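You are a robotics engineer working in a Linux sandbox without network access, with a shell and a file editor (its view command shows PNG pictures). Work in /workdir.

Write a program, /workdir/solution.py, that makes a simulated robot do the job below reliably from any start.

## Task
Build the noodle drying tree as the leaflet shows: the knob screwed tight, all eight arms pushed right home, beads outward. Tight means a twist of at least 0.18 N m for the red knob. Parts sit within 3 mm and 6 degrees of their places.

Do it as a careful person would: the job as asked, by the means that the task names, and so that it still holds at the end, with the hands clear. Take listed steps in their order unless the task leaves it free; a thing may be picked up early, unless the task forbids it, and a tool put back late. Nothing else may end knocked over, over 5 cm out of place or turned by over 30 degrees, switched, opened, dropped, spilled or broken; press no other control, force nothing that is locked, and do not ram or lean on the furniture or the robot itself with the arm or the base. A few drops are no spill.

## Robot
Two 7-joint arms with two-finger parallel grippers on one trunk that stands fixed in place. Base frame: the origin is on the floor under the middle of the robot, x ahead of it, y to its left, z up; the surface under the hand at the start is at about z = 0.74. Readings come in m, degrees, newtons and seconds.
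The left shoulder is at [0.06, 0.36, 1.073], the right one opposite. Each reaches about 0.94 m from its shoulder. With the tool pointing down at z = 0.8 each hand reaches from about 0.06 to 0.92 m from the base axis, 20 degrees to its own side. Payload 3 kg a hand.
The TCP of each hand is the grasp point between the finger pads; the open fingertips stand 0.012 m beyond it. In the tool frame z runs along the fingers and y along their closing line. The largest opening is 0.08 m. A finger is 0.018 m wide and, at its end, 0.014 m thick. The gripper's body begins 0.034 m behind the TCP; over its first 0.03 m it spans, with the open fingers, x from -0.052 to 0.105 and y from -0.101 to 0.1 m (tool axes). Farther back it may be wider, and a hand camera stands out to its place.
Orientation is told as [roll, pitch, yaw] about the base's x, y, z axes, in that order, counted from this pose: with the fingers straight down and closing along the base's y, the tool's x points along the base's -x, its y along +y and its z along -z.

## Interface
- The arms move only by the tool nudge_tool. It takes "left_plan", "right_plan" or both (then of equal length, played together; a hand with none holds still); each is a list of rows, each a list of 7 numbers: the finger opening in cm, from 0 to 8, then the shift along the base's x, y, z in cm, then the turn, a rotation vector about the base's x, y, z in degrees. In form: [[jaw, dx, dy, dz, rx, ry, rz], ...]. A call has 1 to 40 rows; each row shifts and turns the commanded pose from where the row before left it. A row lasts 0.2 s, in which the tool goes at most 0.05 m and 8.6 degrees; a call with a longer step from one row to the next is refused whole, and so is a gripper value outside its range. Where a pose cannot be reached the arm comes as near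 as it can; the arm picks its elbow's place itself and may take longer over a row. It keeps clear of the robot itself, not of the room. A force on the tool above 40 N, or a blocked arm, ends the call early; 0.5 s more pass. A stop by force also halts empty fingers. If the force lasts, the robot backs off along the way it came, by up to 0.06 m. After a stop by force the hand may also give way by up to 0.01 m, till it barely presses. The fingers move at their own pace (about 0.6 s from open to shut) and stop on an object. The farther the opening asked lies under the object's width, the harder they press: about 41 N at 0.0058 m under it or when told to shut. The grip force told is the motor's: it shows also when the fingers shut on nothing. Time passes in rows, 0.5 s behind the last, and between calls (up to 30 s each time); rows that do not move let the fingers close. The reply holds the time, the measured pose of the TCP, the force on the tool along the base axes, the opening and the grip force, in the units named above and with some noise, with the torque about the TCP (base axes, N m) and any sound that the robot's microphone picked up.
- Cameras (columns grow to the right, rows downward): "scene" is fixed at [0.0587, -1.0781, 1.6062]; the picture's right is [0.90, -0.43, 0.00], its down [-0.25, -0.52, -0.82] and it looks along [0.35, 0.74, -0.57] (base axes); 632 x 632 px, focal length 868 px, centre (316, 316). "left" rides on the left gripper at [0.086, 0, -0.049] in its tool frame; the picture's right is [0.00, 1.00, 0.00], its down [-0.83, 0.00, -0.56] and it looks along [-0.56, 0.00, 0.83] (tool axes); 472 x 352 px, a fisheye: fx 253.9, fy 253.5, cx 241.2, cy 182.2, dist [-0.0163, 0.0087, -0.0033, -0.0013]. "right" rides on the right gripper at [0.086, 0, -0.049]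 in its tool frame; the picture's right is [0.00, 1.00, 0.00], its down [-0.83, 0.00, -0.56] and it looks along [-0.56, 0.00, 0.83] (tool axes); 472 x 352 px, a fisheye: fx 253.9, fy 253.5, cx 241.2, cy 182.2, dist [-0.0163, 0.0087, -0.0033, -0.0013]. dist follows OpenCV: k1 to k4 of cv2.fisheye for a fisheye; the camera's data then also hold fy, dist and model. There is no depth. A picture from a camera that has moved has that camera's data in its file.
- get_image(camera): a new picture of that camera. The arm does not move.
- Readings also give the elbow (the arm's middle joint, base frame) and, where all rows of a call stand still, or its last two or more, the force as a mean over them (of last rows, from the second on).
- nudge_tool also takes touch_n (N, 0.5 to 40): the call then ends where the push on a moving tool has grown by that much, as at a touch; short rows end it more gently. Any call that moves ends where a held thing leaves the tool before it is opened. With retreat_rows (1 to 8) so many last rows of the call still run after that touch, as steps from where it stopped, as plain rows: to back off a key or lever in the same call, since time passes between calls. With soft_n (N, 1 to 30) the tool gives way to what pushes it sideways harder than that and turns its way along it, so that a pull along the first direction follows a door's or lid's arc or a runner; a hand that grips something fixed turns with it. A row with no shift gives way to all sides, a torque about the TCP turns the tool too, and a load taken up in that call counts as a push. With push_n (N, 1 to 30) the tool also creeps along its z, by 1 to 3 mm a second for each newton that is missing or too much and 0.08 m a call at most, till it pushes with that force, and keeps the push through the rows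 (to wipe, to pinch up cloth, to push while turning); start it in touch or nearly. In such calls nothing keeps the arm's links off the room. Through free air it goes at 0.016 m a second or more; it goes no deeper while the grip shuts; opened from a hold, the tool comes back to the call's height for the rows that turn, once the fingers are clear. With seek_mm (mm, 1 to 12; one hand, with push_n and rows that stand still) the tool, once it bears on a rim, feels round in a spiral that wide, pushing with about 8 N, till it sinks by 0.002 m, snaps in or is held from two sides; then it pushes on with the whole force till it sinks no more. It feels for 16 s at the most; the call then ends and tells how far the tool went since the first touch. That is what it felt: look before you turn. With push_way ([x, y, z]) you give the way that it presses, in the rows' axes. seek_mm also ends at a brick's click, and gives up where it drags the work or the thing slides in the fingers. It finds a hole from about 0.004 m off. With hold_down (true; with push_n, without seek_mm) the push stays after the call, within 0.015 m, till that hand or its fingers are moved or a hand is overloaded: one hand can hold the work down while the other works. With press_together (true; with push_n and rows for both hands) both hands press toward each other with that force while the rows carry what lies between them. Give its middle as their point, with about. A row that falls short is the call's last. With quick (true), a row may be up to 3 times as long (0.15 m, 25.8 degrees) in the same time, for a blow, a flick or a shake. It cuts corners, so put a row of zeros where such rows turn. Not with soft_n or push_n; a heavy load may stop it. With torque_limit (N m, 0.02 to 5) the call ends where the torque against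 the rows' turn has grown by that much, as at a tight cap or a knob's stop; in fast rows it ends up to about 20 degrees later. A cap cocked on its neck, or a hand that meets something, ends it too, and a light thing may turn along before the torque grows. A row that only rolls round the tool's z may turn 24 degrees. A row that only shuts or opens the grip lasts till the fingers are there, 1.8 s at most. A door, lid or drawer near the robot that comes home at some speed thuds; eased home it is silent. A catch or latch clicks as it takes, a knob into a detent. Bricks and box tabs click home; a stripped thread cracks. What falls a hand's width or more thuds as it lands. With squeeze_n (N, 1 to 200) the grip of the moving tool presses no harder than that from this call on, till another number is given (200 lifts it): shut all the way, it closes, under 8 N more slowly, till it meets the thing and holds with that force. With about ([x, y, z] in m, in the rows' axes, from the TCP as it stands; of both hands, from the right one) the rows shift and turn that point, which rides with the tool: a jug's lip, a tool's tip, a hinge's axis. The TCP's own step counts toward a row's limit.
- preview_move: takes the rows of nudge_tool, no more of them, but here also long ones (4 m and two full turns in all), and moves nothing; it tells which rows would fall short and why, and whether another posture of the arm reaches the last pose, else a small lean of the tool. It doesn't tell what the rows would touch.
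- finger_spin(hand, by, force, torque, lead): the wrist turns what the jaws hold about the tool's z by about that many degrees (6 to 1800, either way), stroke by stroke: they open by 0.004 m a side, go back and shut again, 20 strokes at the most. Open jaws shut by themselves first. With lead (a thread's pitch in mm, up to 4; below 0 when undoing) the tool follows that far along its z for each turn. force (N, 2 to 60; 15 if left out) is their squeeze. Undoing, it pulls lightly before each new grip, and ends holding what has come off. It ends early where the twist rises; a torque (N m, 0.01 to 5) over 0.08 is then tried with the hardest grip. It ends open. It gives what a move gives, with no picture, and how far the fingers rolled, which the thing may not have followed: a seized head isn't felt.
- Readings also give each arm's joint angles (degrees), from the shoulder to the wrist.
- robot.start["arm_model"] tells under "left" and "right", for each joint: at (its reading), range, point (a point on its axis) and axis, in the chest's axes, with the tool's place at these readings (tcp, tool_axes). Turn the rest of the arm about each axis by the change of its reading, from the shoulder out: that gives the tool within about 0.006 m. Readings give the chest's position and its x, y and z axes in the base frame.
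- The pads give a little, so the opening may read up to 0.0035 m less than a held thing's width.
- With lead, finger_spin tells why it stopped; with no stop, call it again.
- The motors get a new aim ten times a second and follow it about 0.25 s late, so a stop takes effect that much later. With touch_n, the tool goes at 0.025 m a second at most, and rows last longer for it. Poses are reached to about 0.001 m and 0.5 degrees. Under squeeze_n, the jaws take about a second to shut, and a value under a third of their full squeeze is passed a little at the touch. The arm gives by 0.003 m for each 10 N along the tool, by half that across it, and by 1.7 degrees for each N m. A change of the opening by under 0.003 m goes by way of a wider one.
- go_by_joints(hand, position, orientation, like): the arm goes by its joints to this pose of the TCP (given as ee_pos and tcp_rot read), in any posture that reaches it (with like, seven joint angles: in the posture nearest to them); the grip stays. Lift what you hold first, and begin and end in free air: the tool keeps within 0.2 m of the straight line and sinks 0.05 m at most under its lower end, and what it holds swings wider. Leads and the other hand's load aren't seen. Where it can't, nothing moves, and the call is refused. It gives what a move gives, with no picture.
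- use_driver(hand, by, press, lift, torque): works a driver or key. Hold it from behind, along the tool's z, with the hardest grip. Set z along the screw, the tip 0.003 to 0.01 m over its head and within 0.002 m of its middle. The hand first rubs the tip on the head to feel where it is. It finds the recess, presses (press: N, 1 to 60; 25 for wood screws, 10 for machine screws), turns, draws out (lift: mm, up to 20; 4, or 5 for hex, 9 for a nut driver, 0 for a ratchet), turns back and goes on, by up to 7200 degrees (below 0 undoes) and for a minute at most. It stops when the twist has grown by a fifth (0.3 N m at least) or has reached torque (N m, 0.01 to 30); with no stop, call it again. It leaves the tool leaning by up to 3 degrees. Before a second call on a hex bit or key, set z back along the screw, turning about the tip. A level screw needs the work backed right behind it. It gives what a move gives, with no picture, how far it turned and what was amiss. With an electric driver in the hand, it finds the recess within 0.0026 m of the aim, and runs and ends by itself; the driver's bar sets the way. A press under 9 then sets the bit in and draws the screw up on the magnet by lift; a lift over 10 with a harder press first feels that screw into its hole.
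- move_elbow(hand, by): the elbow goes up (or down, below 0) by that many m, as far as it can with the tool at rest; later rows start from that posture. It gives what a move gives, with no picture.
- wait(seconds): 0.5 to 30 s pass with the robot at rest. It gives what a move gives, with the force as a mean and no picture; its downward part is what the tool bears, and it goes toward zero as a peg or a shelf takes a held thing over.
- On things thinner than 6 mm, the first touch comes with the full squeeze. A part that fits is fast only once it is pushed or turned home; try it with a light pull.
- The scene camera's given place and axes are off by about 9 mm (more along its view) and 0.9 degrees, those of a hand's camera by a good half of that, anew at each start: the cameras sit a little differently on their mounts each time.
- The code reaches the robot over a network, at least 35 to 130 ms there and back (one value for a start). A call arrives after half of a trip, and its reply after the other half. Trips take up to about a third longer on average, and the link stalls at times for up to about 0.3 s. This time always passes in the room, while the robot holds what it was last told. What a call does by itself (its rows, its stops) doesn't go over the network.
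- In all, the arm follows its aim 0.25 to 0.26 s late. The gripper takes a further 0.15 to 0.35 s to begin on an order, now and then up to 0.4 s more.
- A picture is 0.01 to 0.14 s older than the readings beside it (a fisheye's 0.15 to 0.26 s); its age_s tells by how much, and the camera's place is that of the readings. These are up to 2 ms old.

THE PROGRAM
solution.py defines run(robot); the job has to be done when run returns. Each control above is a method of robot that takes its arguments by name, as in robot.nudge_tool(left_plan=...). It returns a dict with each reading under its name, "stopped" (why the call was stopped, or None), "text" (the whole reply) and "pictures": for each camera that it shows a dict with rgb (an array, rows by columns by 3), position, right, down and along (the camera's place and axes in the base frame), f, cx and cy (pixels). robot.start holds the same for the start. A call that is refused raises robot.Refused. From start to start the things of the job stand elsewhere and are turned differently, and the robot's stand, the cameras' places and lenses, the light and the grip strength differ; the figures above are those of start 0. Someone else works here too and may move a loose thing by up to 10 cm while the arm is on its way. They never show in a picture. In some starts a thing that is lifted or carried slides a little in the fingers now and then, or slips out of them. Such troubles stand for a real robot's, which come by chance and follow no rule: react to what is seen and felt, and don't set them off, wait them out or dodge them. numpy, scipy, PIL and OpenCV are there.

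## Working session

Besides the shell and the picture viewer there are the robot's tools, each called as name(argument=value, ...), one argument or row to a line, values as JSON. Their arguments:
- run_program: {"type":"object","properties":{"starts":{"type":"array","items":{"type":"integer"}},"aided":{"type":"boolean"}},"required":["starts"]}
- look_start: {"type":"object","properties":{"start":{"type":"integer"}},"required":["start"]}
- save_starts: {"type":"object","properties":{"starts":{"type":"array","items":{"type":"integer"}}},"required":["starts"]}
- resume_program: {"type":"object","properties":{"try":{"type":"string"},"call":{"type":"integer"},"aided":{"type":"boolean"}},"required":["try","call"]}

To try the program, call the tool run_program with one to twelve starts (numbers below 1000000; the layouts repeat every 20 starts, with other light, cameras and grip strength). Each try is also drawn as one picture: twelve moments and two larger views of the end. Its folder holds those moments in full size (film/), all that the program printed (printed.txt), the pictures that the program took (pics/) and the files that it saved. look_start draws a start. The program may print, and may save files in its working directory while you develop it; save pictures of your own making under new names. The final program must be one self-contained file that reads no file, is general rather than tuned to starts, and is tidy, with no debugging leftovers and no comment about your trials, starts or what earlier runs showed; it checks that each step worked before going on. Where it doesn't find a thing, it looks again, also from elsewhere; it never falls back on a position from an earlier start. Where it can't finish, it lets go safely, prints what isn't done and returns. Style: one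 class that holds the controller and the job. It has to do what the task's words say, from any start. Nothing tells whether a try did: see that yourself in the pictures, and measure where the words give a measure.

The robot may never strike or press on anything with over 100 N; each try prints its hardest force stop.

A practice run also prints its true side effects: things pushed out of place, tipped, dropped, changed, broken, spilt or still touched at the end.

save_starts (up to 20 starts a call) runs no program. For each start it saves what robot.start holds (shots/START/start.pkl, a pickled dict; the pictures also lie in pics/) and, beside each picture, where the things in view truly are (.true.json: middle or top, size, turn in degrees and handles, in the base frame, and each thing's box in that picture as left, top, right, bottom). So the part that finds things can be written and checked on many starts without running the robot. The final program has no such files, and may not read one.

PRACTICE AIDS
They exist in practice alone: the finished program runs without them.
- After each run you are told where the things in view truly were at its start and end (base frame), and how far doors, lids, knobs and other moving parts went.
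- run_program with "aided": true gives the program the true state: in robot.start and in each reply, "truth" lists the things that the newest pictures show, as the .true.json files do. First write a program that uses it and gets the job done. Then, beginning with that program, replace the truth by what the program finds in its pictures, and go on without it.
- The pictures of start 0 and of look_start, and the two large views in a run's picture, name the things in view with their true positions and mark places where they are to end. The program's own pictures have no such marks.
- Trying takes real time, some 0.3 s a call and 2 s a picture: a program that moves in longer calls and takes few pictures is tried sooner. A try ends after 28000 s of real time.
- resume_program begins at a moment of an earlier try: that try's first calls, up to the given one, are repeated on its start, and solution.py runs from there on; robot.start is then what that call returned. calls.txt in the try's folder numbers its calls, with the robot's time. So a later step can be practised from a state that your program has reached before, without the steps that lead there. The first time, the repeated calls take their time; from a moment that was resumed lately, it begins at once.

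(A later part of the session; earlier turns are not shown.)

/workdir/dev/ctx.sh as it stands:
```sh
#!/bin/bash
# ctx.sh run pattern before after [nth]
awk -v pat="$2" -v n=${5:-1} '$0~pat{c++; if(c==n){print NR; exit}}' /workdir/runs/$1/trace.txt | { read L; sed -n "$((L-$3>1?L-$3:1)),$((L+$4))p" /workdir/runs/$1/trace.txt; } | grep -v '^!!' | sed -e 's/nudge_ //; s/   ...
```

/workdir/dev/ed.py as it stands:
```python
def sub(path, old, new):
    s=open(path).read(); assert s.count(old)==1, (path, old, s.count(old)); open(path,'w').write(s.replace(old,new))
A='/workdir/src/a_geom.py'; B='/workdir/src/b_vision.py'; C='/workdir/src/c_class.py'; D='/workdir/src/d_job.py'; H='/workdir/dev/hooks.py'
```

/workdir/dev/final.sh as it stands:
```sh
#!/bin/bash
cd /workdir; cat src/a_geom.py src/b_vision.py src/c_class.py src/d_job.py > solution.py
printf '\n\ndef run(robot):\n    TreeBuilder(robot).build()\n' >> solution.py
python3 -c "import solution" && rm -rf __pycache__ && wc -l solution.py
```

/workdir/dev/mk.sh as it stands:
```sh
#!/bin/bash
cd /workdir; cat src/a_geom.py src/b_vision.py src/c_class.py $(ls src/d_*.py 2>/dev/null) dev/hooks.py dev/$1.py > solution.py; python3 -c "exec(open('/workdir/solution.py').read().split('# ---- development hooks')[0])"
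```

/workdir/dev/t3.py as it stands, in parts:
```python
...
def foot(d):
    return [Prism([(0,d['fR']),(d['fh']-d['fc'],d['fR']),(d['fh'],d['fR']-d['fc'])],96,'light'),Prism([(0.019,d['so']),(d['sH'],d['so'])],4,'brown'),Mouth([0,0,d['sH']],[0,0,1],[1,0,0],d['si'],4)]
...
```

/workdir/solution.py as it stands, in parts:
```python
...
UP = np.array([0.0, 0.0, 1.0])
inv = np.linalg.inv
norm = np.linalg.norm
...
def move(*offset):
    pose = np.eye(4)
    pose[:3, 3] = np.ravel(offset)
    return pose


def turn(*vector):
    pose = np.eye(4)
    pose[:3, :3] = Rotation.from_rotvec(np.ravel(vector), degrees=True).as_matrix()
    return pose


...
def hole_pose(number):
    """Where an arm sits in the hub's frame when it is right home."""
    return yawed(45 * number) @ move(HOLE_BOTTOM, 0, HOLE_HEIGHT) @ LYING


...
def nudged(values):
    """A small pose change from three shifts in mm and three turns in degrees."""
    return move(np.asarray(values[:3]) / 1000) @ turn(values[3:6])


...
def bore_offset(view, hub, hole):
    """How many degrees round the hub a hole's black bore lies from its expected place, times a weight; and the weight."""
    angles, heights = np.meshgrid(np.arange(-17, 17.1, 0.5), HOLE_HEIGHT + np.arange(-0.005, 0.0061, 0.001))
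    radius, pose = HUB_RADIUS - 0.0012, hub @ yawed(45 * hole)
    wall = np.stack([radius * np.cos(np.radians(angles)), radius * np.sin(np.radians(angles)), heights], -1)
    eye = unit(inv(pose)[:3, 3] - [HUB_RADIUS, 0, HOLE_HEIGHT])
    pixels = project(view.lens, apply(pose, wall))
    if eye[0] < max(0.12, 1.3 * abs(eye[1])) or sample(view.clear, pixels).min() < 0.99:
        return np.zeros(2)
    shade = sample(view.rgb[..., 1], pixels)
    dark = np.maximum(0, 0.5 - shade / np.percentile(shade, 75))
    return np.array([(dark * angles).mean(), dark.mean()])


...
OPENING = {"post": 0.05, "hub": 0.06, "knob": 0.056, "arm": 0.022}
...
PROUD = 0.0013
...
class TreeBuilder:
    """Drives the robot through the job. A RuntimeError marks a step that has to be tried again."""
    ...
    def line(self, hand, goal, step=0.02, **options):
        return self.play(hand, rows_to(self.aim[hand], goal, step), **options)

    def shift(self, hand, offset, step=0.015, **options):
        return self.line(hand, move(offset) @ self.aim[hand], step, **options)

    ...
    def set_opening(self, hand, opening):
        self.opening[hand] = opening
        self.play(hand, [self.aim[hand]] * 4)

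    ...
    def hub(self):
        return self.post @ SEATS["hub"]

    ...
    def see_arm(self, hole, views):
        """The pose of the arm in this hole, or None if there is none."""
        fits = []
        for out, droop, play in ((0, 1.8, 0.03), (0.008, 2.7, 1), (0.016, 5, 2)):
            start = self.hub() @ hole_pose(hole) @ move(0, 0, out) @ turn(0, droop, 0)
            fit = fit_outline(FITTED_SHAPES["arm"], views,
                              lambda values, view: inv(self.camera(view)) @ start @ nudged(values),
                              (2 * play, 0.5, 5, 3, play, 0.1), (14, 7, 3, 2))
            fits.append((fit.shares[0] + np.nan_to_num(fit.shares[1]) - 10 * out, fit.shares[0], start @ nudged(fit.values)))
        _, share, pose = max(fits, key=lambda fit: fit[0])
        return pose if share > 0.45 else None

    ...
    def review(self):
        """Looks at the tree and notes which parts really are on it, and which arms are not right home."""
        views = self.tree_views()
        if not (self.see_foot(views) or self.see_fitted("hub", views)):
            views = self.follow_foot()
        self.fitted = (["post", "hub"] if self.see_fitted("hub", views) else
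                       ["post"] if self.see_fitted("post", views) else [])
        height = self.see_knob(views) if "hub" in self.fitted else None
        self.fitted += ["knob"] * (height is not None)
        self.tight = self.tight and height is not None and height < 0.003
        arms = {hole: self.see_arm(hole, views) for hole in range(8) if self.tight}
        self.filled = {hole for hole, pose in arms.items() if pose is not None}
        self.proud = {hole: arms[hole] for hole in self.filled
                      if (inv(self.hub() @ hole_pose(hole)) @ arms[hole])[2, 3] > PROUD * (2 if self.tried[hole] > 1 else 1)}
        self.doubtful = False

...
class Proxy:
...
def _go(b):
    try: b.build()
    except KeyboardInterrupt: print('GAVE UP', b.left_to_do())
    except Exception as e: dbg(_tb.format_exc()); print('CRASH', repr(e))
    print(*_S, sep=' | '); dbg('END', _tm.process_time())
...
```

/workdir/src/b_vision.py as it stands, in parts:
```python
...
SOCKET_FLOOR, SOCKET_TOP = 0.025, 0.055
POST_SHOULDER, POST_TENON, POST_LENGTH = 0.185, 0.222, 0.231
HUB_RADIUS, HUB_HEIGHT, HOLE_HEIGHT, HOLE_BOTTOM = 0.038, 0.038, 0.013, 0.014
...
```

run_program(
  starts=[4,15,16,17,18,19],
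  aided=true,
)

```text
start 4: the program ran to its end; ended at 1164 s after 571 calls; force stops 0; side effects: none; picture: runs/030_start4/film.png
truly, at the start (base frame, m): marble foot middle [0.325, -0.161, 0.767], turned -165.0 degrees; square post middle [0.657, 0.083, 0.752], turned 59.0 degrees; green hub middle [0.542, -0.271, 0.759], turned 109.0 degrees; drying arm middle [0.339, 0.225, 0.763], turned -79.0 degrees; drying arm middle [0.347, 0.186, 0.763], turned -79.0 degrees; drying arm middle [0.354, 0.149, 0.763], turned -79.0 degrees; drying arm middle [0.362, 0.111, 0.763], turned -79.0 degrees; drying arm middle [0.338, -0.342, 0.763], turned -108.0 degrees; drying arm middle [0.326, -0.38, 0.763], turned -108.0 degrees; drying arm middle [0.315, -0.416, 0.763], turned -108.0 degrees; drying arm middle [0.304, -0.451, 0.763], turned -108.0 degrees; red knob middle [0.295, -0.53, 0.757], turned -179.0 degrees; notched rest middle [0.356, 0.169, 0.751], turned -79.0 degrees; leaflet middle [0.772, -0.281, 0.873], turned -99.0 degrees; notched rest middle [0.326, -0.399, 0.751], turned -108.0 degrees
truly, at the end (base frame, m): marble foot middle [0.325, -0.161, 0.767], turned -165.0 degrees; square post middle [0.325, -0.161, 0.88], turned -165.0 degrees; green hub middle [0.325, -0.162, 0.969], turned 105.0 degrees; drying arm middle [0.246, -0.185, 0.961], turned 106.0 degrees; drying arm middle [0.253, -0.12, 0.961], turned 60.0 degrees; drying arm middle [0.283, -0.233, 0.961], turned 152.0 degrees; drying arm middle [0.398, -0.202, 0.961], turned -120.0 degrees; drying arm middle [0.406, -0.142, 0.961], turned -76.0 degrees; drying arm middle [0.345, -0.242, 0.961], turned -167.0 degrees; drying arm middle [0.367, -0.09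, 0.961], turned -31.0 degrees; drying arm middle [0.303, -0.082, 0.961], turned 16.0 degrees; red knob middle [0.325, -0.161, 1.005], turned 179.0 degrees; notched rest middle [0.327, -0.399, 0.751], turned -108.0 degrees
The drying tree is built.

start 15: the program ran to its end; ended at 1062 s after 540 calls; force stops 0; side effects: none; picture: runs/030_start15/film.png
truly, at the start (base frame, m): marble foot middle [0.534, 0.018, 0.767], turned -153.0 degrees; square post middle [0.727, 0.267, 0.752], turned 81.0 degrees; green hub middle [0.659, -0.234, 0.759], turned 63.0 degrees; drying arm middle [0.428, 0.304, 0.763], turned -66.0 degrees; drying arm middle [0.444, 0.267, 0.763], turned -66.0 degrees; drying arm middle [0.46, 0.233, 0.763], turned -66.0 degrees; drying arm middle [0.475, 0.198, 0.763], turned -66.0 degrees; drying arm middle [0.462, -0.294, 0.763], turned -101.0 degrees; drying arm middle [0.454, -0.333, 0.763], turned -101.0 degrees; drying arm middle [0.447, -0.37, 0.763], turned -101.0 degrees; drying arm middle [0.441, -0.406, 0.763], turned -101.0 degrees; red knob middle [0.679, -0.38, 0.757], turned 170.0 degrees; notched rest middle [0.457, 0.253, 0.751], turned -66.0 degrees; notched rest middle [0.457, -0.352, 0.751], turned -101.0 degrees; leaflet middle [0.918, -0.153, 0.873], turned -101.0 degrees
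truly, at the end (base frame, m): marble foot middle [0.534, 0.018, 0.767], turned -153.0 degrees; square post middle [0.534, 0.018, 0.88], turned -153.0 degrees; green hub middle [0.534, 0.018, 0.969], turned 27.0 degrees; drying arm middle [0.561, 0.096, 0.961], turned -19.0 degrees; drying arm middle [0.609, 0.054, 0.961], turned -65.0 degrees; drying arm middle [0.459, -0.019, 0.961], turned 115.0 degrees; drying arm middle [0.507, -0.061, 0.961], turned 160.0 degrees; drying arm middle [0.57, -0.057, 0.961], turned -154.0 degrees; drying arm middle [0.497, 0.092, 0.961], turned 26.0 degrees; drying arm middle [0.455, 0.045, 0.961], turned 70.0 degrees; drying arm middle [0.613, -0.009, 0.961], turned -109.0 degrees; red knob middle [0.534, 0.018, 1.005], turned -179.0 degrees; notched rest middle [0.457, -0.352, 0.751], turned -101.0 degrees
The drying tree is built.
#133 the post no longer lies where it was

start 16: the program ran to its end; ended at 964 s after 511 calls; force stops 0; side effects: none; picture: runs/030_start16/film.png
truly, at the start (base frame, m): marble foot middle [0.446, 0.014, 0.767], turned -114.0 degrees; square post middle [0.658, 0.204, 0.752], turned 103.0 degrees; green hub middle [0.598, -0.262, 0.759], turned -104.0 degrees; drying arm middle [0.529, 0.323, 0.763], turned -112.0 degrees; drying arm middle [0.514, 0.286, 0.763], turned -112.0 degrees; drying arm middle [0.5, 0.251, 0.763], turned -112.0 degrees; drying arm middle [0.486, 0.216, 0.763], turned -112.0 degrees; drying arm middle [0.459, -0.26, 0.763], turned -105.0 degrees; drying arm middle [0.449, -0.298, 0.763], turned -105.0 degrees; drying arm middle [0.439, -0.335, 0.763], turned -105.0 degrees; drying arm middle [0.43, -0.37, 0.763], turned -105.0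 degrees; red knob middle [0.589, -0.353, 0.757], turned 72.0 degrees; leaflet middle [0.869, -0.075, 0.873], turned -97.0 degrees; notched rest middle [0.513, 0.267, 0.751], turned -112.0 degrees; notched rest middle [0.45, -0.317, 0.751], turned -105.0 degrees
truly, at the end (base frame, m): marble foot middle [0.446, 0.014, 0.767], turned -114.0 degrees; square post middle [0.446, 0.014, 0.88], turned -114.0 degrees; green hub middle [0.446, 0.014, 0.969], turned -114.0 degrees; drying arm middle [0.48, 0.089, 0.961], turned -25.0 degrees; drying arm middle [0.367, -0.015, 0.961], turned 109.0 degrees; drying arm middle [0.41, -0.062, 0.961], turned 154.0 degrees; drying arm middle [0.524, 0.042, 0.961], turned -70.0 degrees; drying arm middle [0.37, 0.049, 0.961], turned 65.0 degrees; drying arm middle [0.476, -0.064, 0.961], turned -159.0 degrees; drying arm middle [0.521, -0.022, 0.961], turned -116.0 degrees; drying arm middle [0.417, 0.092, 0.961], turned 21.0 degrees; red knob middle [0.446, 0.014, 1.005], turned 31.0 degrees; notched rest middle [0.45, -0.317, 0.751], turned -105.0 degrees
The drying tree is built.

start 17: the program ran to its end; ended at 991 s after 508 calls; force stops 0; side effects: none; picture: runs/030_start17/film.png
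truly, at the start (base frame, m): marble foot middle [0.48, -0.082, 0.767], turned -107.0 degrees; square post middle [0.591, 0.237, 0.752], turned 108.0 degrees; green hub middle [0.78, -0.433, 0.759], turned 4.0 degrees; drying arm middle [0.443, 0.255, 0.763], turned -103.0 degrees; drying arm middle [0.434, 0.216, 0.763], turned -103.0 degrees; drying arm middle [0.425, 0.179, 0.763], turned -103.0 degrees; drying arm middle [0.416, 0.142, 0.763], turned -103.0 degrees; drying arm middle [0.463, -0.268, 0.763], turned -117.0 degrees; drying arm middle [0.445, -0.303, 0.763], turned -117.0 degrees; drying arm middle [0.427, -0.337, 0.763], turned -117.0 degrees; drying arm middle [0.411, -0.369, 0.763], turned -117.0 degrees; red knob middle [0.547, -0.479, 0.757], turned 95.0 degrees; notched rest middle [0.442, -0.322, 0.751], turned -117.0 degrees; notched rest middle [0.436, 0.197, 0.751], turned -103.0 degrees; leaflet middle [0.801, -0.001, 0.873], turned -78.0 degrees
truly, at the end (base frame, m): marble foot middle [0.48, -0.082, 0.767], turned -107.0 degrees; square post middle [0.48, -0.081, 0.88], turned -107.0 degrees; green hub middle [0.48, -0.081, 0.969], turned -16.0 degrees; drying arm middle [0.456, -0.161, 0.961], turned 162.0 degrees; drying arm middle [0.555, -0.043, 0.961], turned -64.0 degrees; drying arm middle [0.408, -0.122, 0.961], turned 119.0 degrees; drying arm middle [0.506, -0.002, 0.961], turned -19.0 degrees; drying arm middle [0.519, -0.155, 0.961], turned -152.0 degrees; drying arm middle [0.56, -0.107, 0.961], turned -109.0 degrees; drying arm middle [0.401, -0.056, 0.961], turned 71.0 degrees; drying arm middle [0.44, -0.009, 0.961], turned 29.0 degrees; red knob middle [0.48, -0.081, 1.005], turned 59.0 degrees; notched rest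 middle [0.441, -0.323, 0.751], turned -117.0 degrees
The drying tree is built.

start 18: the program ran to its end; ended at 973 s after 490 calls; force stops 0; side effects: none; picture: runs/030_start18/film.png
truly, at the start (base frame, m): marble foot middle [0.448, -0.058, 0.767], turned -92.0 degrees; square post middle [0.557, 0.224, 0.752], turned 79.0 degrees; green hub middle [0.575, -0.262, 0.759], turned -126.0 degrees; drying arm middle [0.336, 0.208, 0.763], turned -72.0 degrees; drying arm middle [0.348, 0.17, 0.763], turned -72.0 degrees; drying arm middle [0.36, 0.134, 0.763], turned -72.0 degrees; drying arm middle [0.372, 0.098, 0.763], turned -72.0 degrees; drying arm middle [0.378, -0.286, 0.763], turned -105.0 degrees; drying arm middle [0.368, -0.325, 0.763], turned -105.0 degrees; drying arm middle [0.358, -0.361, 0.763], turned -105.0 degrees; drying arm middle [0.349, -0.396, 0.763], turned -105.0 degrees; red knob middle [0.641, -0.447, 0.757], turned -118.0 degrees; leaflet middle [0.824, -0.087, 0.873], turned -84.0 degrees; mixing basin middle [0.835, 0.38, 0.783], turned -90.0 degrees; notched rest middle [0.369, -0.344, 0.751], turned -105.0 degrees; semolina box middle [0.865, -0.58, 0.82], turned -102.0 degrees
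truly, at the end (base frame, m): marble foot middle [0.448, -0.058, 0.767], turned -92.0 degrees; square post middle [0.448, -0.058, 0.88], turned -92.0 degrees; green hub middle [0.448, -0.058, 0.969], turned -92.0 degrees; drying arm middle [0.445, -0.141, 0.961], turned 178.0 degrees; drying arm middle [0.451, 0.025, 0.961], turned -1.0 degrees; drying arm middle [0.387, -0.114, 0.961], turned 132.0 degrees; drying arm middle [0.365, -0.055, 0.961], turned 87.0 degrees; drying arm middle [0.504, -0.12, 0.961], turned -138.0 degrees; drying arm middle [0.392, 0.004, 0.961], turned 42.0 degrees; drying arm middle [0.511, -0.003, 0.961], turned -50.0 degrees; drying arm middle [0.532, -0.062, 0.961], turned -92.0 degrees; red knob middle [0.448, -0.058, 1.005], turned -137.0 degrees; notched rest middle [0.369, -0.344, 0.751], turned -105.0 degrees
The drying tree is built.

start 19: the program ran to its end; ended at 987 s after 496 calls; force stops 0; side effects: none; picture: runs/030_start19/film.png
truly, at the start (base frame, m): marble foot middle [0.514, -0.116, 0.767], turned 149.0 degrees; square post middle [0.585, 0.251, 0.752], turned 86.0 degrees; green hub middle [0.642, -0.32, 0.759], turned -97.0 degrees; drying arm middle [0.46, 0.248, 0.763], turned -124.0 degrees; drying arm middle [0.438, 0.215, 0.763], turned -124.0 degrees; drying arm middle [0.417, 0.184, 0.763], turned -124.0 degrees; drying arm middle [0.395, 0.152, 0.763], turned -124.0 degrees; drying arm middle [0.319, -0.28, 0.763], turned -86.0 degrees; drying arm middle [0.321, -0.32, 0.763], turned -86.0 degrees; drying arm middle [0.324, -0.358, 0.763], turned -86.0 degrees; drying arm middle [0.327, -0.394, 0.763], turned -86.0 degrees; red knob middle [0.717, -0.399, 0.757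], turned -20.0 degrees; notched rest middle [0.433, 0.197, 0.751], turned -124.0 degrees; notched rest middle [0.329, -0.337, 0.751], turned -86.0 degrees; leaflet middle [0.844, -0.008, 0.873], turned -85.0 degrees
truly, at the end (base frame, m): marble foot middle [0.514, -0.116, 0.767], turned 149.0 degrees; square post middle [0.514, -0.116, 0.88], turned -121.0 degrees; green hub middle [0.514, -0.116, 0.969], turned -121.0 degrees; drying arm middle [0.595, -0.097, 0.961], turned -77.0 degrees; drying arm middle [0.533, -0.197, 0.961], turned -168.0 degrees; drying arm middle [0.584, -0.16, 0.961], turned -123.0 degrees; drying arm middle [0.433, -0.135, 0.961], turned 102.0 degrees; drying arm middle [0.47, -0.187, 0.961], turned 148.0 degrees; drying arm middle [0.558, -0.045, 0.961], turned -33.0 degrees; drying arm middle [0.443, -0.072, 0.961], turned 57.0 degrees; drying arm middle [0.495, -0.035, 0.961], turned 13.0 degrees; red knob middle [0.514, -0.116, 1.005], turned -71.0 degrees; notched rest middle [0.329, -0.337, 0.751], turned -86.0 degrees
The drying tree is built.
```

View /workdir/runs/030_start4/film.png

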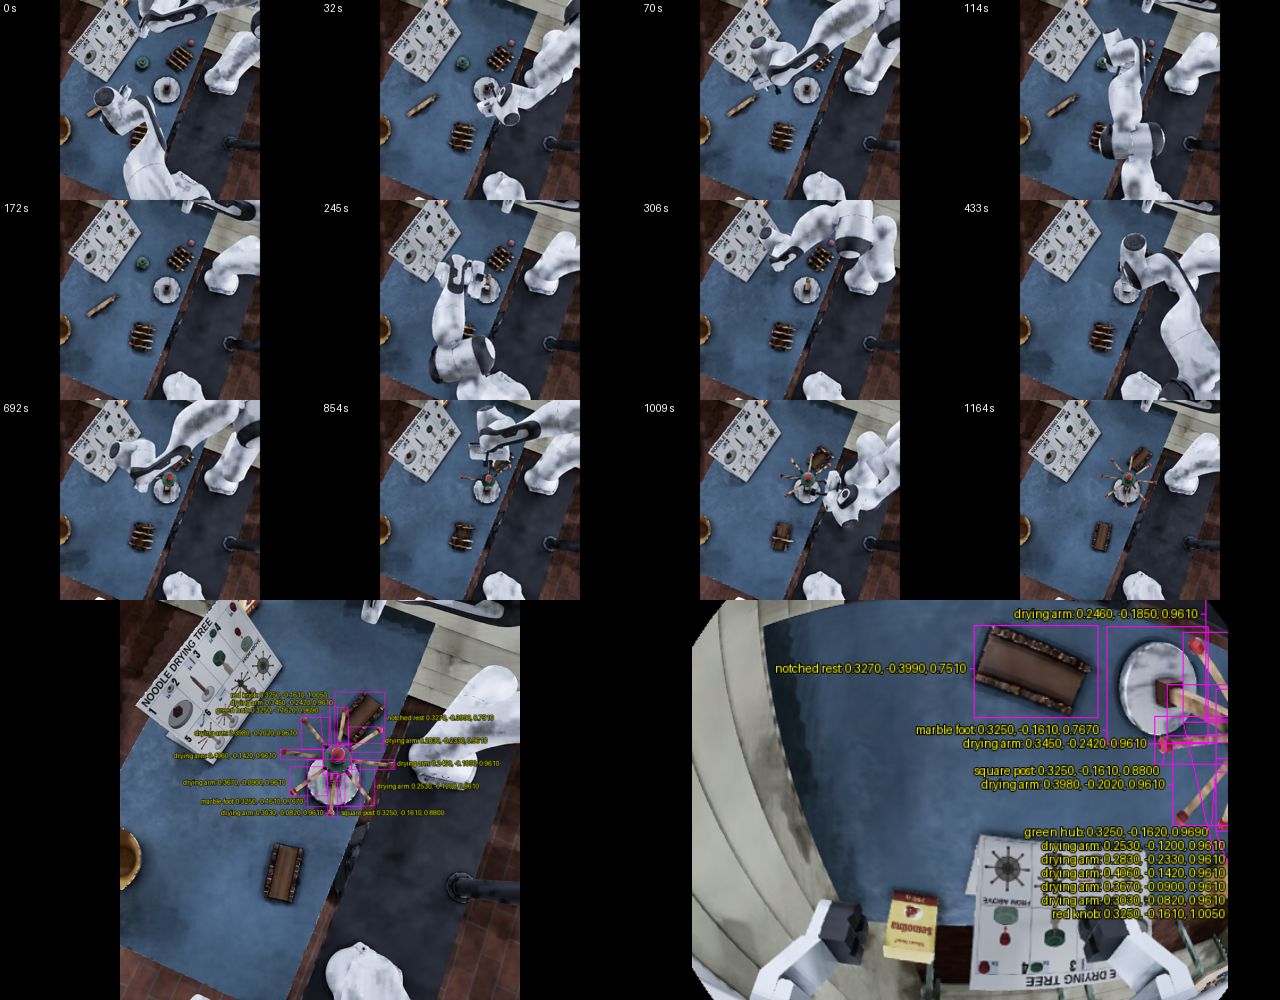

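```bash
cd /workdir; ls runs/030_start4 | grep -v pkl; grep -c . runs/030_start*/trace.txt; grep -h -E "screw_down|SETBACK|proud \[[0-9]" runs/030_start*/trace.txt; cat runs/030_start4/printed.txt; dev/final.sh; python3 -m pyflakes solution.py 2>&1 | head; awk 'length > 120 {print FILENAME": "FNR": "length}' solution.py
```

```text
calls.txt
film
film.png
pics
printed.txt
solution.py
trace.txt
runs/030_start15/trace.txt:603
runs/030_start16/trace.txt:587
runs/030_start17/trace.txt:591
runs/030_start18/trace.txt:572
runs/030_start19/trace.txt:571
runs/030_start4/trace.txt:671
SETBACK RuntimeError('the post no longer lies where it was') ['fit_upright', 'carry_on', 'fetch']
screw_down True [-0.01, 0.03, 0.04] (0.1s)
screw_down True [0.0, -0.04, 0.06] (0.1s)
screw_down True [0.01, -0.01, 0.12] (0.1s)
screw_down True [0.02, -0.08, 0.09] (0.1s)
screw_down True [-0.02, 0.12, 0.01] (0.1s)
screw_down True [-0.01, 0.03, 0.11] (0.1s)
The drying tree is built.

1609 solution.py
python3.13: No module named pyflakes
solution.py: 586: 122
solution.py: 1164: 125
solution.py: 1203: 125
```

```bash
cd /workdir; W=330 dev/ctx.sh 030_start4 "screw_down" 14 4; W=330 dev/ctx.sh 030_start17 "screw_down" 8 2; grep -n "finger_spin" runs/030_start4/calls.txt | head; sed -n 1,3p runs/030_start4/calls.txt
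```

```text
 #264 t434 move_e l n0 p[ 327. -160.3 1063.6] F[-0.6, -0.6, -0.6] w0.0559 {'by': 0.027793016947313287} 
 #265 t435 l n2 p[ 326.6 -160.5 1063.6] F[-1.3, 0.3, 0.8] w0.0559 {'tn': 6} 
 #266 t436 l n2 p[ 325.9 -161.6 1063.7] F[0.4, -0.1, 0.6] w0.0559 
 #267 t439 l n12 p[ 324.1 -160.7 1015.2] F[0.9, -0.3, 0.1] w0.0559 {'tn': 5} 
 #268 t484 finger l n0 p[ 324.3 -161.7 1014.2] F[0.5, 0.2, -0.5] w0.048 {'by': 720, 'force': 20, 'torque': 0.20800000000000002, 'lead': 1.0} {'fingers rolled': 720.0, 'strokes': 5}
 #269 t484 l n2 p[ 325.7 -161. 1014.2] F[-0.4, -0.4, -0.1] w0.048 
 #270 t537 finger l n0 p[ 324.6 -161.7 1012.7] F[-0.9, -0.5, -0.3] w0.048 {'by': 720, 'force': 20, 'torque': 0.20800000000000002, 'lead': 1.0} {'fingers rolled': 720.0, 'strokes': 5}
 #271 t538 l n2 p[ 326.2 -161. 1012.5] F[0.7, -0.1, -0.1] w0.048 
 #272 t591 finger l n0 p[ 326.2 -161.7 1010.4] F[-0.2, 0.2, -0.5] w0.0481 {'by': 720, 'force': 20, 'torque': 0.20800000000000002, 'lead': 1.0} {'fingers rolled': 720.0, 'strokes': 5}
 #273 t592 l n2 p[ 325.2 -162. 1010.9] F[-0.7, -0.3, -0.4] w0.0481 
 #274 t607 finger l n0 p[ 325.3 -161.8 1010.8] F[-0.5, -0.2, 0.4] w0.0479 {'by': 720, 'force': 20, 'torque': 0.20800000000000002, 'lead': 1.0} the twist at the wrist rose to the torque asked for {'fingers rolled': 18.0, 'strokes': 2}
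 #275 t608 l n2 p[ 325.3 -161.8 1010.8] F[0.4, 0.2, 0.1] w0.0479 
 #276 t610 l n4 p[ 325.3 -161.8 1010.9] F[0.3, 0.3, -1.1] w0.0308 
 #277 t612 l n40 p[ 325.6 -161.1 1011. ] F[0.5, -0.8, 0.8] w0.0308 {'torque_limit': 0.26} row 8: the torque grew by the amount asked 
screw_down True [-0.01, 0.03, 0.11] 
 #278 t614 l n4 p[ 325.6 -161.1 1011. ] F[-0.2, 0.3, -0.6] w0.0557 
 #279 t616 l n7 p[ 325.7 -160.5 1060.9] F[0.3, -0.2, -0.4] w0.0557 
 #281 t618 l n10 p[ 335.6 37.7 1142.4] F[0.0, 0.7, 0.1] w0.0797 
 #282 t624 go_by_ l n0 p[ 359.6 500.2 1140.7] F[0.9, -0.5, 0.7] w0.0797 
 #218 t423 finger r n0 p[ 481. -80.9 1012. ] F[0.6, 0.5, 0.1] w0.0478 {'by': 720, 'force': 20, 'torque': 0.20800000000000002, 'lead': 1.0} {'fingers rolled': 720.0, 'strokes': 6}
 #219 t424 r n2 p[ 480.3 -80.2 1012.1] F[0.1, -0.5, -0.2] w0.0478 
 #220 t478 finger r n0 p[ 479.1 -80.9 1010.9] F[0.4, -0.3, 0.4] w0.0478 {'by': 720, 'force': 20, 'torque': 0.20800000000000002, 'lead': 1.0} {'fingers rolled': 720.0, 'strokes': 6}
 #221 t478 r n2 p[ 479.8 -79.8 1010.6] F[1.1, 0.4, 0.7] w0.0478 
 #222 t492 finger r n0 p[ 480. -80.6 1010.6] F[0.5, -0.1, 0.4] w0.0478 {'by': 720, 'force': 20, 'torque': 0.20800000000000002, 'lead': 1.0} the twist at the wrist rose to the torque asked for {'fingers rolled': 11.0, 'strokes': 2}
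 #223 t493 r n2 p[ 479.9 -80.6 1010.6] F[0.0, 0.1, -0.5] w0.0478 
 #224 t495 r n4 p[ 480. -80.6 1010.6] F[-0.3, -0.2, -0.5] w0.0305 
 #225 t497 r n40 p[ 480. -80.8 1010.6] F[-0.3, -0.3, -0.2] w0.0305 {'torque_limit': 0.26} row 7: the torque grew by the amount asked 
screw_down True [0.01, -0.01, 0.12] 
 #226 t499 r n4 p[ 480. -80.8 1010.6] F[0.0, -0.4, 0.2] w0.0559 
 #227 t500 r n7 p[ 480.3 -80.7 1060.3] F[-0.8, 0.5, -0.9] w0.0559 
268:268 483.5 s finger_spin
270:270 537.4 s finger_spin
272:272 591.4 s finger_spin
274:274 606.9 s finger_spin
1 0.2 s preview_move
2 2.4 s nudge_tool
3 2.5 s preview_move
```

```bash
cd /workdir; cat > /tmp/e.py <<'E'
import sys; sys.path.insert(0,'/workdir/dev')
from ed import *
sub(B,'''"""How many degrees round the hub a hole's black bore lies from its expected place, times a weight; and the weight."""''',
'''"""The degrees by which a hole's black bore lies off its place round the hub, times a weight; and the weight."""''')
sub(D,'''            fits.append((fit.shares[0] + np.nan_to_num(fit.shares[1]) - 10 * out, fit.shares[0], start @ nudged(fit.values)))
''','''            rod, bead = fit.shares
            fits.append((rod + np.nan_to_num(bead) - 10 * out, rod, start @ nudged(fit.values)))
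''')
sub(D,'''        self.proud = {hole: arms[hole] for hole in self.filled
                      if (inv(self.hub() @ hole_pose(hole)) @ arms[hole])[2, 3] > PROUD * (2 if self.tried[hole] > 1 else 1)}
''','''        out = {hole: (inv(self.hub() @ hole_pose(hole)) @ arms[hole])[2, 3] for hole in self.filled}
        self.proud = {hole: arms[hole] for hole in out if out[hole] > PROUD * (2 if self.tried[hole] > 1 else 1)}
''')
E
python3 /tmp/e.py; dev/final.sh; awk 'length > 120 {print FILENAME": "FNR": "length}' solution.py
cat > dev/unused.py <<'E'
import ast,re,collections
s=open('/workdir/solution.py').read(); t=ast.parse(s)
names=[]
for n in ast.walk(t):
    if isinstance(n,ast.FunctionDef): names.append(n.name)
    elif isinstance(n,(ast.Import,ast.ImportFrom)): names+= [a.asname or a.name for a in n.names]
for n in t.body:
    if isinstance(n,ast.Assign):
        names+=[x.id for tt in n.targets for x in ast.walk(tt) if isinstance(x,ast.Name)]
for n in names:
    if len(re.findall(r'\b'+n+r'\b',s))<2: print('unused',n)
for f in ast.walk(t):
    if isinstance(f,ast.FunctionDef):
        st={x.id for x in ast.walk(f) if isinstance(x,ast.Name) and isinstance(x.ctx,ast.Store)}|{a.arg for a in f.args.args}
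        ld={x.id for x in ast.walk(f) if isinstance(x,ast.Name) and isinstance(x.ctx,ast.Load)}
        for v in st-ld-{'_','self'}: print('local',f.name,v)
E
python3 dev/unused.py
```

```text
1610 solution.py
unused run
unused __init__
unused POST_TENON
```

run_program(
  starts=[20,21,22,25],
  aided=false,
)

```text
start 20: the program ran to its end; ended at 958 s after 492 calls; force stops 0; side effects: none; picture: runs/031_start20/film.png
truly, at the start (base frame, m): marble foot middle [0.531, -0.043, 0.767], turned 174.0 degrees; square post middle [0.568, 0.242, 0.752], turned 84.0 degrees; green hub middle [0.52, -0.394, 0.759], turned 91.0 degrees; drying arm middle [0.359, 0.17, 0.763], turned -111.0 degrees; drying arm middle [0.344, 0.133, 0.763], turned -111.0 degrees; drying arm middle [0.331, 0.097, 0.763], turned -111.0 degrees; drying arm middle [0.317, 0.062, 0.763], turned -111.0 degrees; drying arm middle [0.32, -0.229, 0.763], turned -64.0 degrees; drying arm middle [0.338, -0.265, 0.763], turned -64.0 degrees; drying arm middle [0.354, -0.299, 0.763], turned -64.0 degrees; drying arm middle [0.37, -0.331, 0.763], turned -64.0 degrees; red knob middle [0.644, -0.41, 0.757], turned -47.0 degrees; notched rest middle [0.351, -0.278, 0.751], turned -64.0 degrees; notched rest middle [0.343, 0.114, 0.751], turned -111.0 degrees; leaflet middle [0.827, -0.114, 0.873], turned -91.0 degrees; semolina box middle [0.865, -0.58, 0.82], turned -102.0 degrees
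truly, at the end (base frame, m): marble foot middle [0.531, -0.043, 0.767], turned 174.0 degrees; square post middle [0.531, -0.043, 0.88], turned -96.0 degrees; green hub middle [0.531, -0.043, 0.969], turned 84.0 degrees; drying arm middle [0.614, -0.052, 0.961], turned -96.0 degrees; drying arm middle [0.478, 0.021, 0.961], turned 40.0 degrees; drying arm middle [0.583, -0.108, 0.961], turned -142.0 degrees; drying arm middle [0.595, 0.009, 0.961], turned -52.0 degrees; drying arm middle [0.448, -0.035, 0.961], turned 85.0 degrees; drying arm middle [0.467, -0.097, 0.961], turned 130.0 degrees; drying arm middle [0.54, 0.04, 0.961], turned -7.0 degrees; drying arm middle [0.523, -0.126, 0.961], turned 175.0 degrees; red knob middle [0.531, -0.043, 1.005], turned -68.0 degrees; notched rest middle [0.352, -0.281, 0.751], turned -64.0 degrees
The drying tree is built.

start 21: the program ran to its end; ended at 1003 s after 508 calls; force stops 0; side effects: none; picture: runs/031_start21/film.png
truly, at the start (base frame, m): marble foot middle [0.467, -0.067, 0.767], turned 23.0 degrees; square post middle [0.583, 0.251, 0.752], turned 85.0 degrees; green hub middle [0.641, -0.091, 0.759], turned 17.0 degrees; drying arm middle [0.439, 0.203, 0.763], turned -78.0 degrees; drying arm middle [0.447, 0.164, 0.763], turned -78.0 degrees; drying arm middle [0.455, 0.126, 0.763], turned -78.0 degrees; drying arm middle [0.463, 0.089, 0.763], turned -78.0 degrees; drying arm middle [0.473, -0.256, 0.763], turned -55.0 degrees; drying arm middle [0.496, -0.288, 0.763], turned -55.0 degrees; drying arm middle [0.518, -0.319, 0.763], turned -55.0 degrees; drying arm middle [0.539, -0.348, 0.763], turned -55.0 degrees; red knob middle [0.489, -0.47, 0.757], turned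 -94.0 degrees; notched rest middle [0.457, 0.147, 0.751], turned -78.0 degrees; notched rest middle [0.511, -0.299, 0.751], turned -55.0 degrees; leaflet middle [0.843, 0.001, 0.873], turned -95.0 degrees
truly, at the end (base frame, m): marble foot middle [0.467, -0.067, 0.767], turned 23.0 degrees; square post middle [0.467, -0.067, 0.88], turned -157.0 degrees; green hub middle [0.467, -0.068, 0.969], turned 23.0 degrees; drying arm middle [0.391, -0.035, 0.961], turned 67.0 degrees; drying arm middle [0.39, -0.098, 0.961], turned 110.0 degrees; drying arm middle [0.434, -0.144, 0.961], turned 155.0 degrees; drying arm middle [0.501, 0.008, 0.961], turned -25.0 degrees; drying arm middle [0.543, -0.101, 0.961], turned -114.0 degrees; drying arm middle [0.545, -0.038, 0.961], turned -70.0 degrees; drying arm middle [0.498, -0.145, 0.961], turned -159.0 degrees; drying arm middle [0.437, 0.01, 0.961], turned 21.0 degrees; red knob middle [0.467, -0.067, 1.005], turned -88.0 degrees
The drying tree is built.

start 22: the program ran to its end; ended at 974 s after 516 calls; force stops 0; side effects: none; picture: runs/031_start22/film.png
truly, at the start (base frame, m): marble foot middle [0.514, 0.073, 0.767], turned -4.0 degrees; square post middle [0.627, 0.388, 0.752], turned 84.0 degrees; green hub middle [0.632, -0.207, 0.759], turned 48.0 degrees; drying arm middle [0.484, 0.392, 0.763], turned -117.0 degrees; drying arm middle [0.466, 0.356, 0.763], turned -117.0 degrees; drying arm middle [0.448, 0.322, 0.763], turned -117.0 degrees; drying arm middle [0.431, 0.289, 0.763], turned -117.0 degrees; drying arm middle [0.425, -0.216, 0.763], turned -108.0 degrees; drying arm middle [0.413, -0.254, 0.763], turned -108.0 degrees; drying arm middle [0.401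, -0.29, 0.763], turned -108.0 degrees; drying arm middle [0.39, -0.325, 0.763], turned -108.0 degrees; red knob middle [0.535, -0.339, 0.757], turned -117.0 degrees; notched rest middle [0.463, 0.337, 0.751], turned -117.0 degrees; notched rest middle [0.413, -0.273, 0.751], turned -108.0 degrees; leaflet middle [0.849, 0.185, 0.873], turned -109.0 degrees
truly, at the end (base frame, m): marble foot middle [0.514, 0.073, 0.767], turned -4.0 degrees; square post middle [0.514, 0.073, 0.88], turned -94.0 degrees; green hub middle [0.514, 0.073, 0.969], turned 86.0 degrees; drying arm middle [0.506, -0.01, 0.961], turned 175.0 degrees; drying arm middle [0.449, 0.02, 0.961], turned 129.0 degrees; drying arm middle [0.597, 0.065, 0.961], turned -97.0 degrees; drying arm middle [0.521, 0.156, 0.961], turned -6.0 degrees; drying arm middle [0.577, 0.127, 0.961], turned -51.0 degrees; drying arm middle [0.431, 0.08, 0.961], turned 84.0 degrees; drying arm middle [0.567, 0.009, 0.961], turned -141.0 degrees; drying arm middle [0.46, 0.136, 0.961], turned 40.0 degrees; red knob middle [0.514, 0.073, 1.005], turned -138.0 degrees; notched rest middle [0.463, 0.337, 0.751], turned -117.0 degrees
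The drying tree is built.

start 25: the program ran to its end; ended at 1016 s after 524 calls; force stops 0; side effects: none; picture: runs/031_start25/film.png
truly, at the start (base frame, m): marble foot middle [0.384, -0.083, 0.767], turned 102.0 degrees; square post middle [0.508, 0.333, 0.752], turned 65.0 degrees; green hub middle [0.587, -0.235, 0.759], turned 137.0 degrees; drying arm middle [0.343, 0.348, 0.763], turned -105.0 degrees; drying arm middle [0.333, 0.309, 0.763], turned -105.0 degrees; drying arm middle [0.323, 0.272, 0.763], turned -105.0 degrees; drying arm middle [0.314, 0.236, 0.763], turned -105.0 degrees; drying arm middle [0.314, -0.23, 0.763], turned -93.0 degrees; drying arm middle [0.312, -0.27, 0.763], turned -93.0 degrees; drying arm middle [0.31, -0.308, 0.763], turned -93.0 degrees; drying arm middle [0.308, -0.344, 0.763], turned -93.0 degrees; red knob middle [0.533, -0.396, 0.757], turned -149.0 degrees; leaflet middle [0.694, 0.084, 0.873], turned -92.0 degrees; notched rest middle [0.334, 0.29, 0.751], turned -105.0 degrees; semolina box middle [0.865, -0.48, 0.82], turned -102.0 degrees
truly, at the end (base frame, m): marble foot middle [0.384, -0.083, 0.767], turned 102.0 degrees; square post middle [0.384, -0.083, 0.88], turned 102.0 degrees; green hub middle [0.384, -0.083, 0.969], turned 103.0 degrees; drying arm middle [0.302, -0.1, 0.961], turned 101.0 degrees; drying arm middle [0.367, -0.002, 0.961], turned 11.0 degrees; drying arm middle [0.314, -0.037, 0.961], turned 55.0 degrees; drying arm middle [0.429, -0.014, 0.961], turned -34.0 degrees; drying arm middle [0.465, -0.066, 0.961], turned -78.0 degrees; drying arm middle [0.337, -0.153, 0.961], turned 146.0 degrees; drying arm middle [0.454, -0.128, 0.961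], turned -122.0 degrees; drying arm middle [0.4, -0.165, 0.961], turned -168.0 degrees; red knob middle [0.384, -0.083, 1.005], turned -152.0 degrees; notched rest middle [0.334, 0.289, 0.751], turned -104.0 degrees
The drying tree is built.
```

```bash
cd /workdir; cp solution.py dev/final_031.py; sed -i 's/^POST_SHOULDER, POST_TENON, POST_LENGTH = 0.185, 0.222, 0.231/POST_SHOULDER, POST_LENGTH = 0.185, 0.231/' src/b_vision.py
cat > dev/r7.py <<'E'
# whole job with drops made on purpose in mid-carry or over the seat, to practise the recovery
_fetch = TreeBuilder.fetch; _play = TreeBuilder.play; _pic = TreeBuilder.picture; _cnt = Counter(); _due = [None]; _PLAN = [{}]
_PLANS = [
    {('knob', 1): 'tip', ('arm', 1): 'seat', ('arm', 6): 'seat'},
    {('post', 1): 'mid', ('hub', 1): 'mid', ('knob', 1): 'mid', ('arm', 2): 'mid', ('arm', 9): 'seat'},
    {('post', 1): 'seat', ('hub', 1): 'seat', ('knob', 1): 'seat', ('arm', 4): 'seat', ('arm', 7): 'mid'},
]
def _drop(s, hand):
    kind = s.load[hand].kind; _due[0] = None
    s.load[hand], s.loose[kind] = None, []
    s.set_opening(hand, OPENING[kind] + .01)
    raise RuntimeError(f'test drop {kind}')
def _f(s, hand, kind, number, grip, roll=0):
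    _fetch(s, hand, kind, number, grip, roll); _cnt[kind] += 1
    _due[0] = _PLAN[0].get((kind, _cnt[kind]))
    if _due[0] == 'tip':
        a = s.aim[hand]; _due[0] = None
        s.line(hand, move(-0.025 * UP) @ a @ turn(0, 50 * (1 if (a @ turn(0, 50, 0))[2, 0] > 0 else -1), 0))
        try: _drop(s, hand)
        finally: s.shift(hand, 0.04 * UP)
def _pl(s, hand, poses, **o):
    if _due[0] == 'mid' and s.load[hand] and len(poses) > 6:
        _play(s, hand, poses[:int(len(poses) * .55)], **o); _drop(s, hand)
    return _play(s, hand, poses, **o)
def _pi(s, hand):
    if _due[0] == 'seat' and s.load[hand]: _drop(s, hand)
    return _pic(s, hand)
TreeBuilder.fetch = _f; TreeBuilder.play = _pl; TreeBuilder.picture = _pi
_cal = TreeBuilder.calibrate
_WHICH = {(325, -161): 0, (534, 18): 1, (446, 14): 2, (480, -82): 1, (448, -58): 2, (514, -116): 0}
def _c(s, foot):
    r = _cal(s, foot)
    key = min(_WHICH, key=lambda k: norm(s.foot[:2, 3] * 1000 - k)); _PLAN[0] = _PLANS[_WHICH[key]]; return r
TreeBuilder.calibrate = _c
_LIMIT = 14
def run(robot):
    _go(TreeBuilder(Proxy(robot)))
E
dev/mk.sh r7
```

```text
(no output)
```

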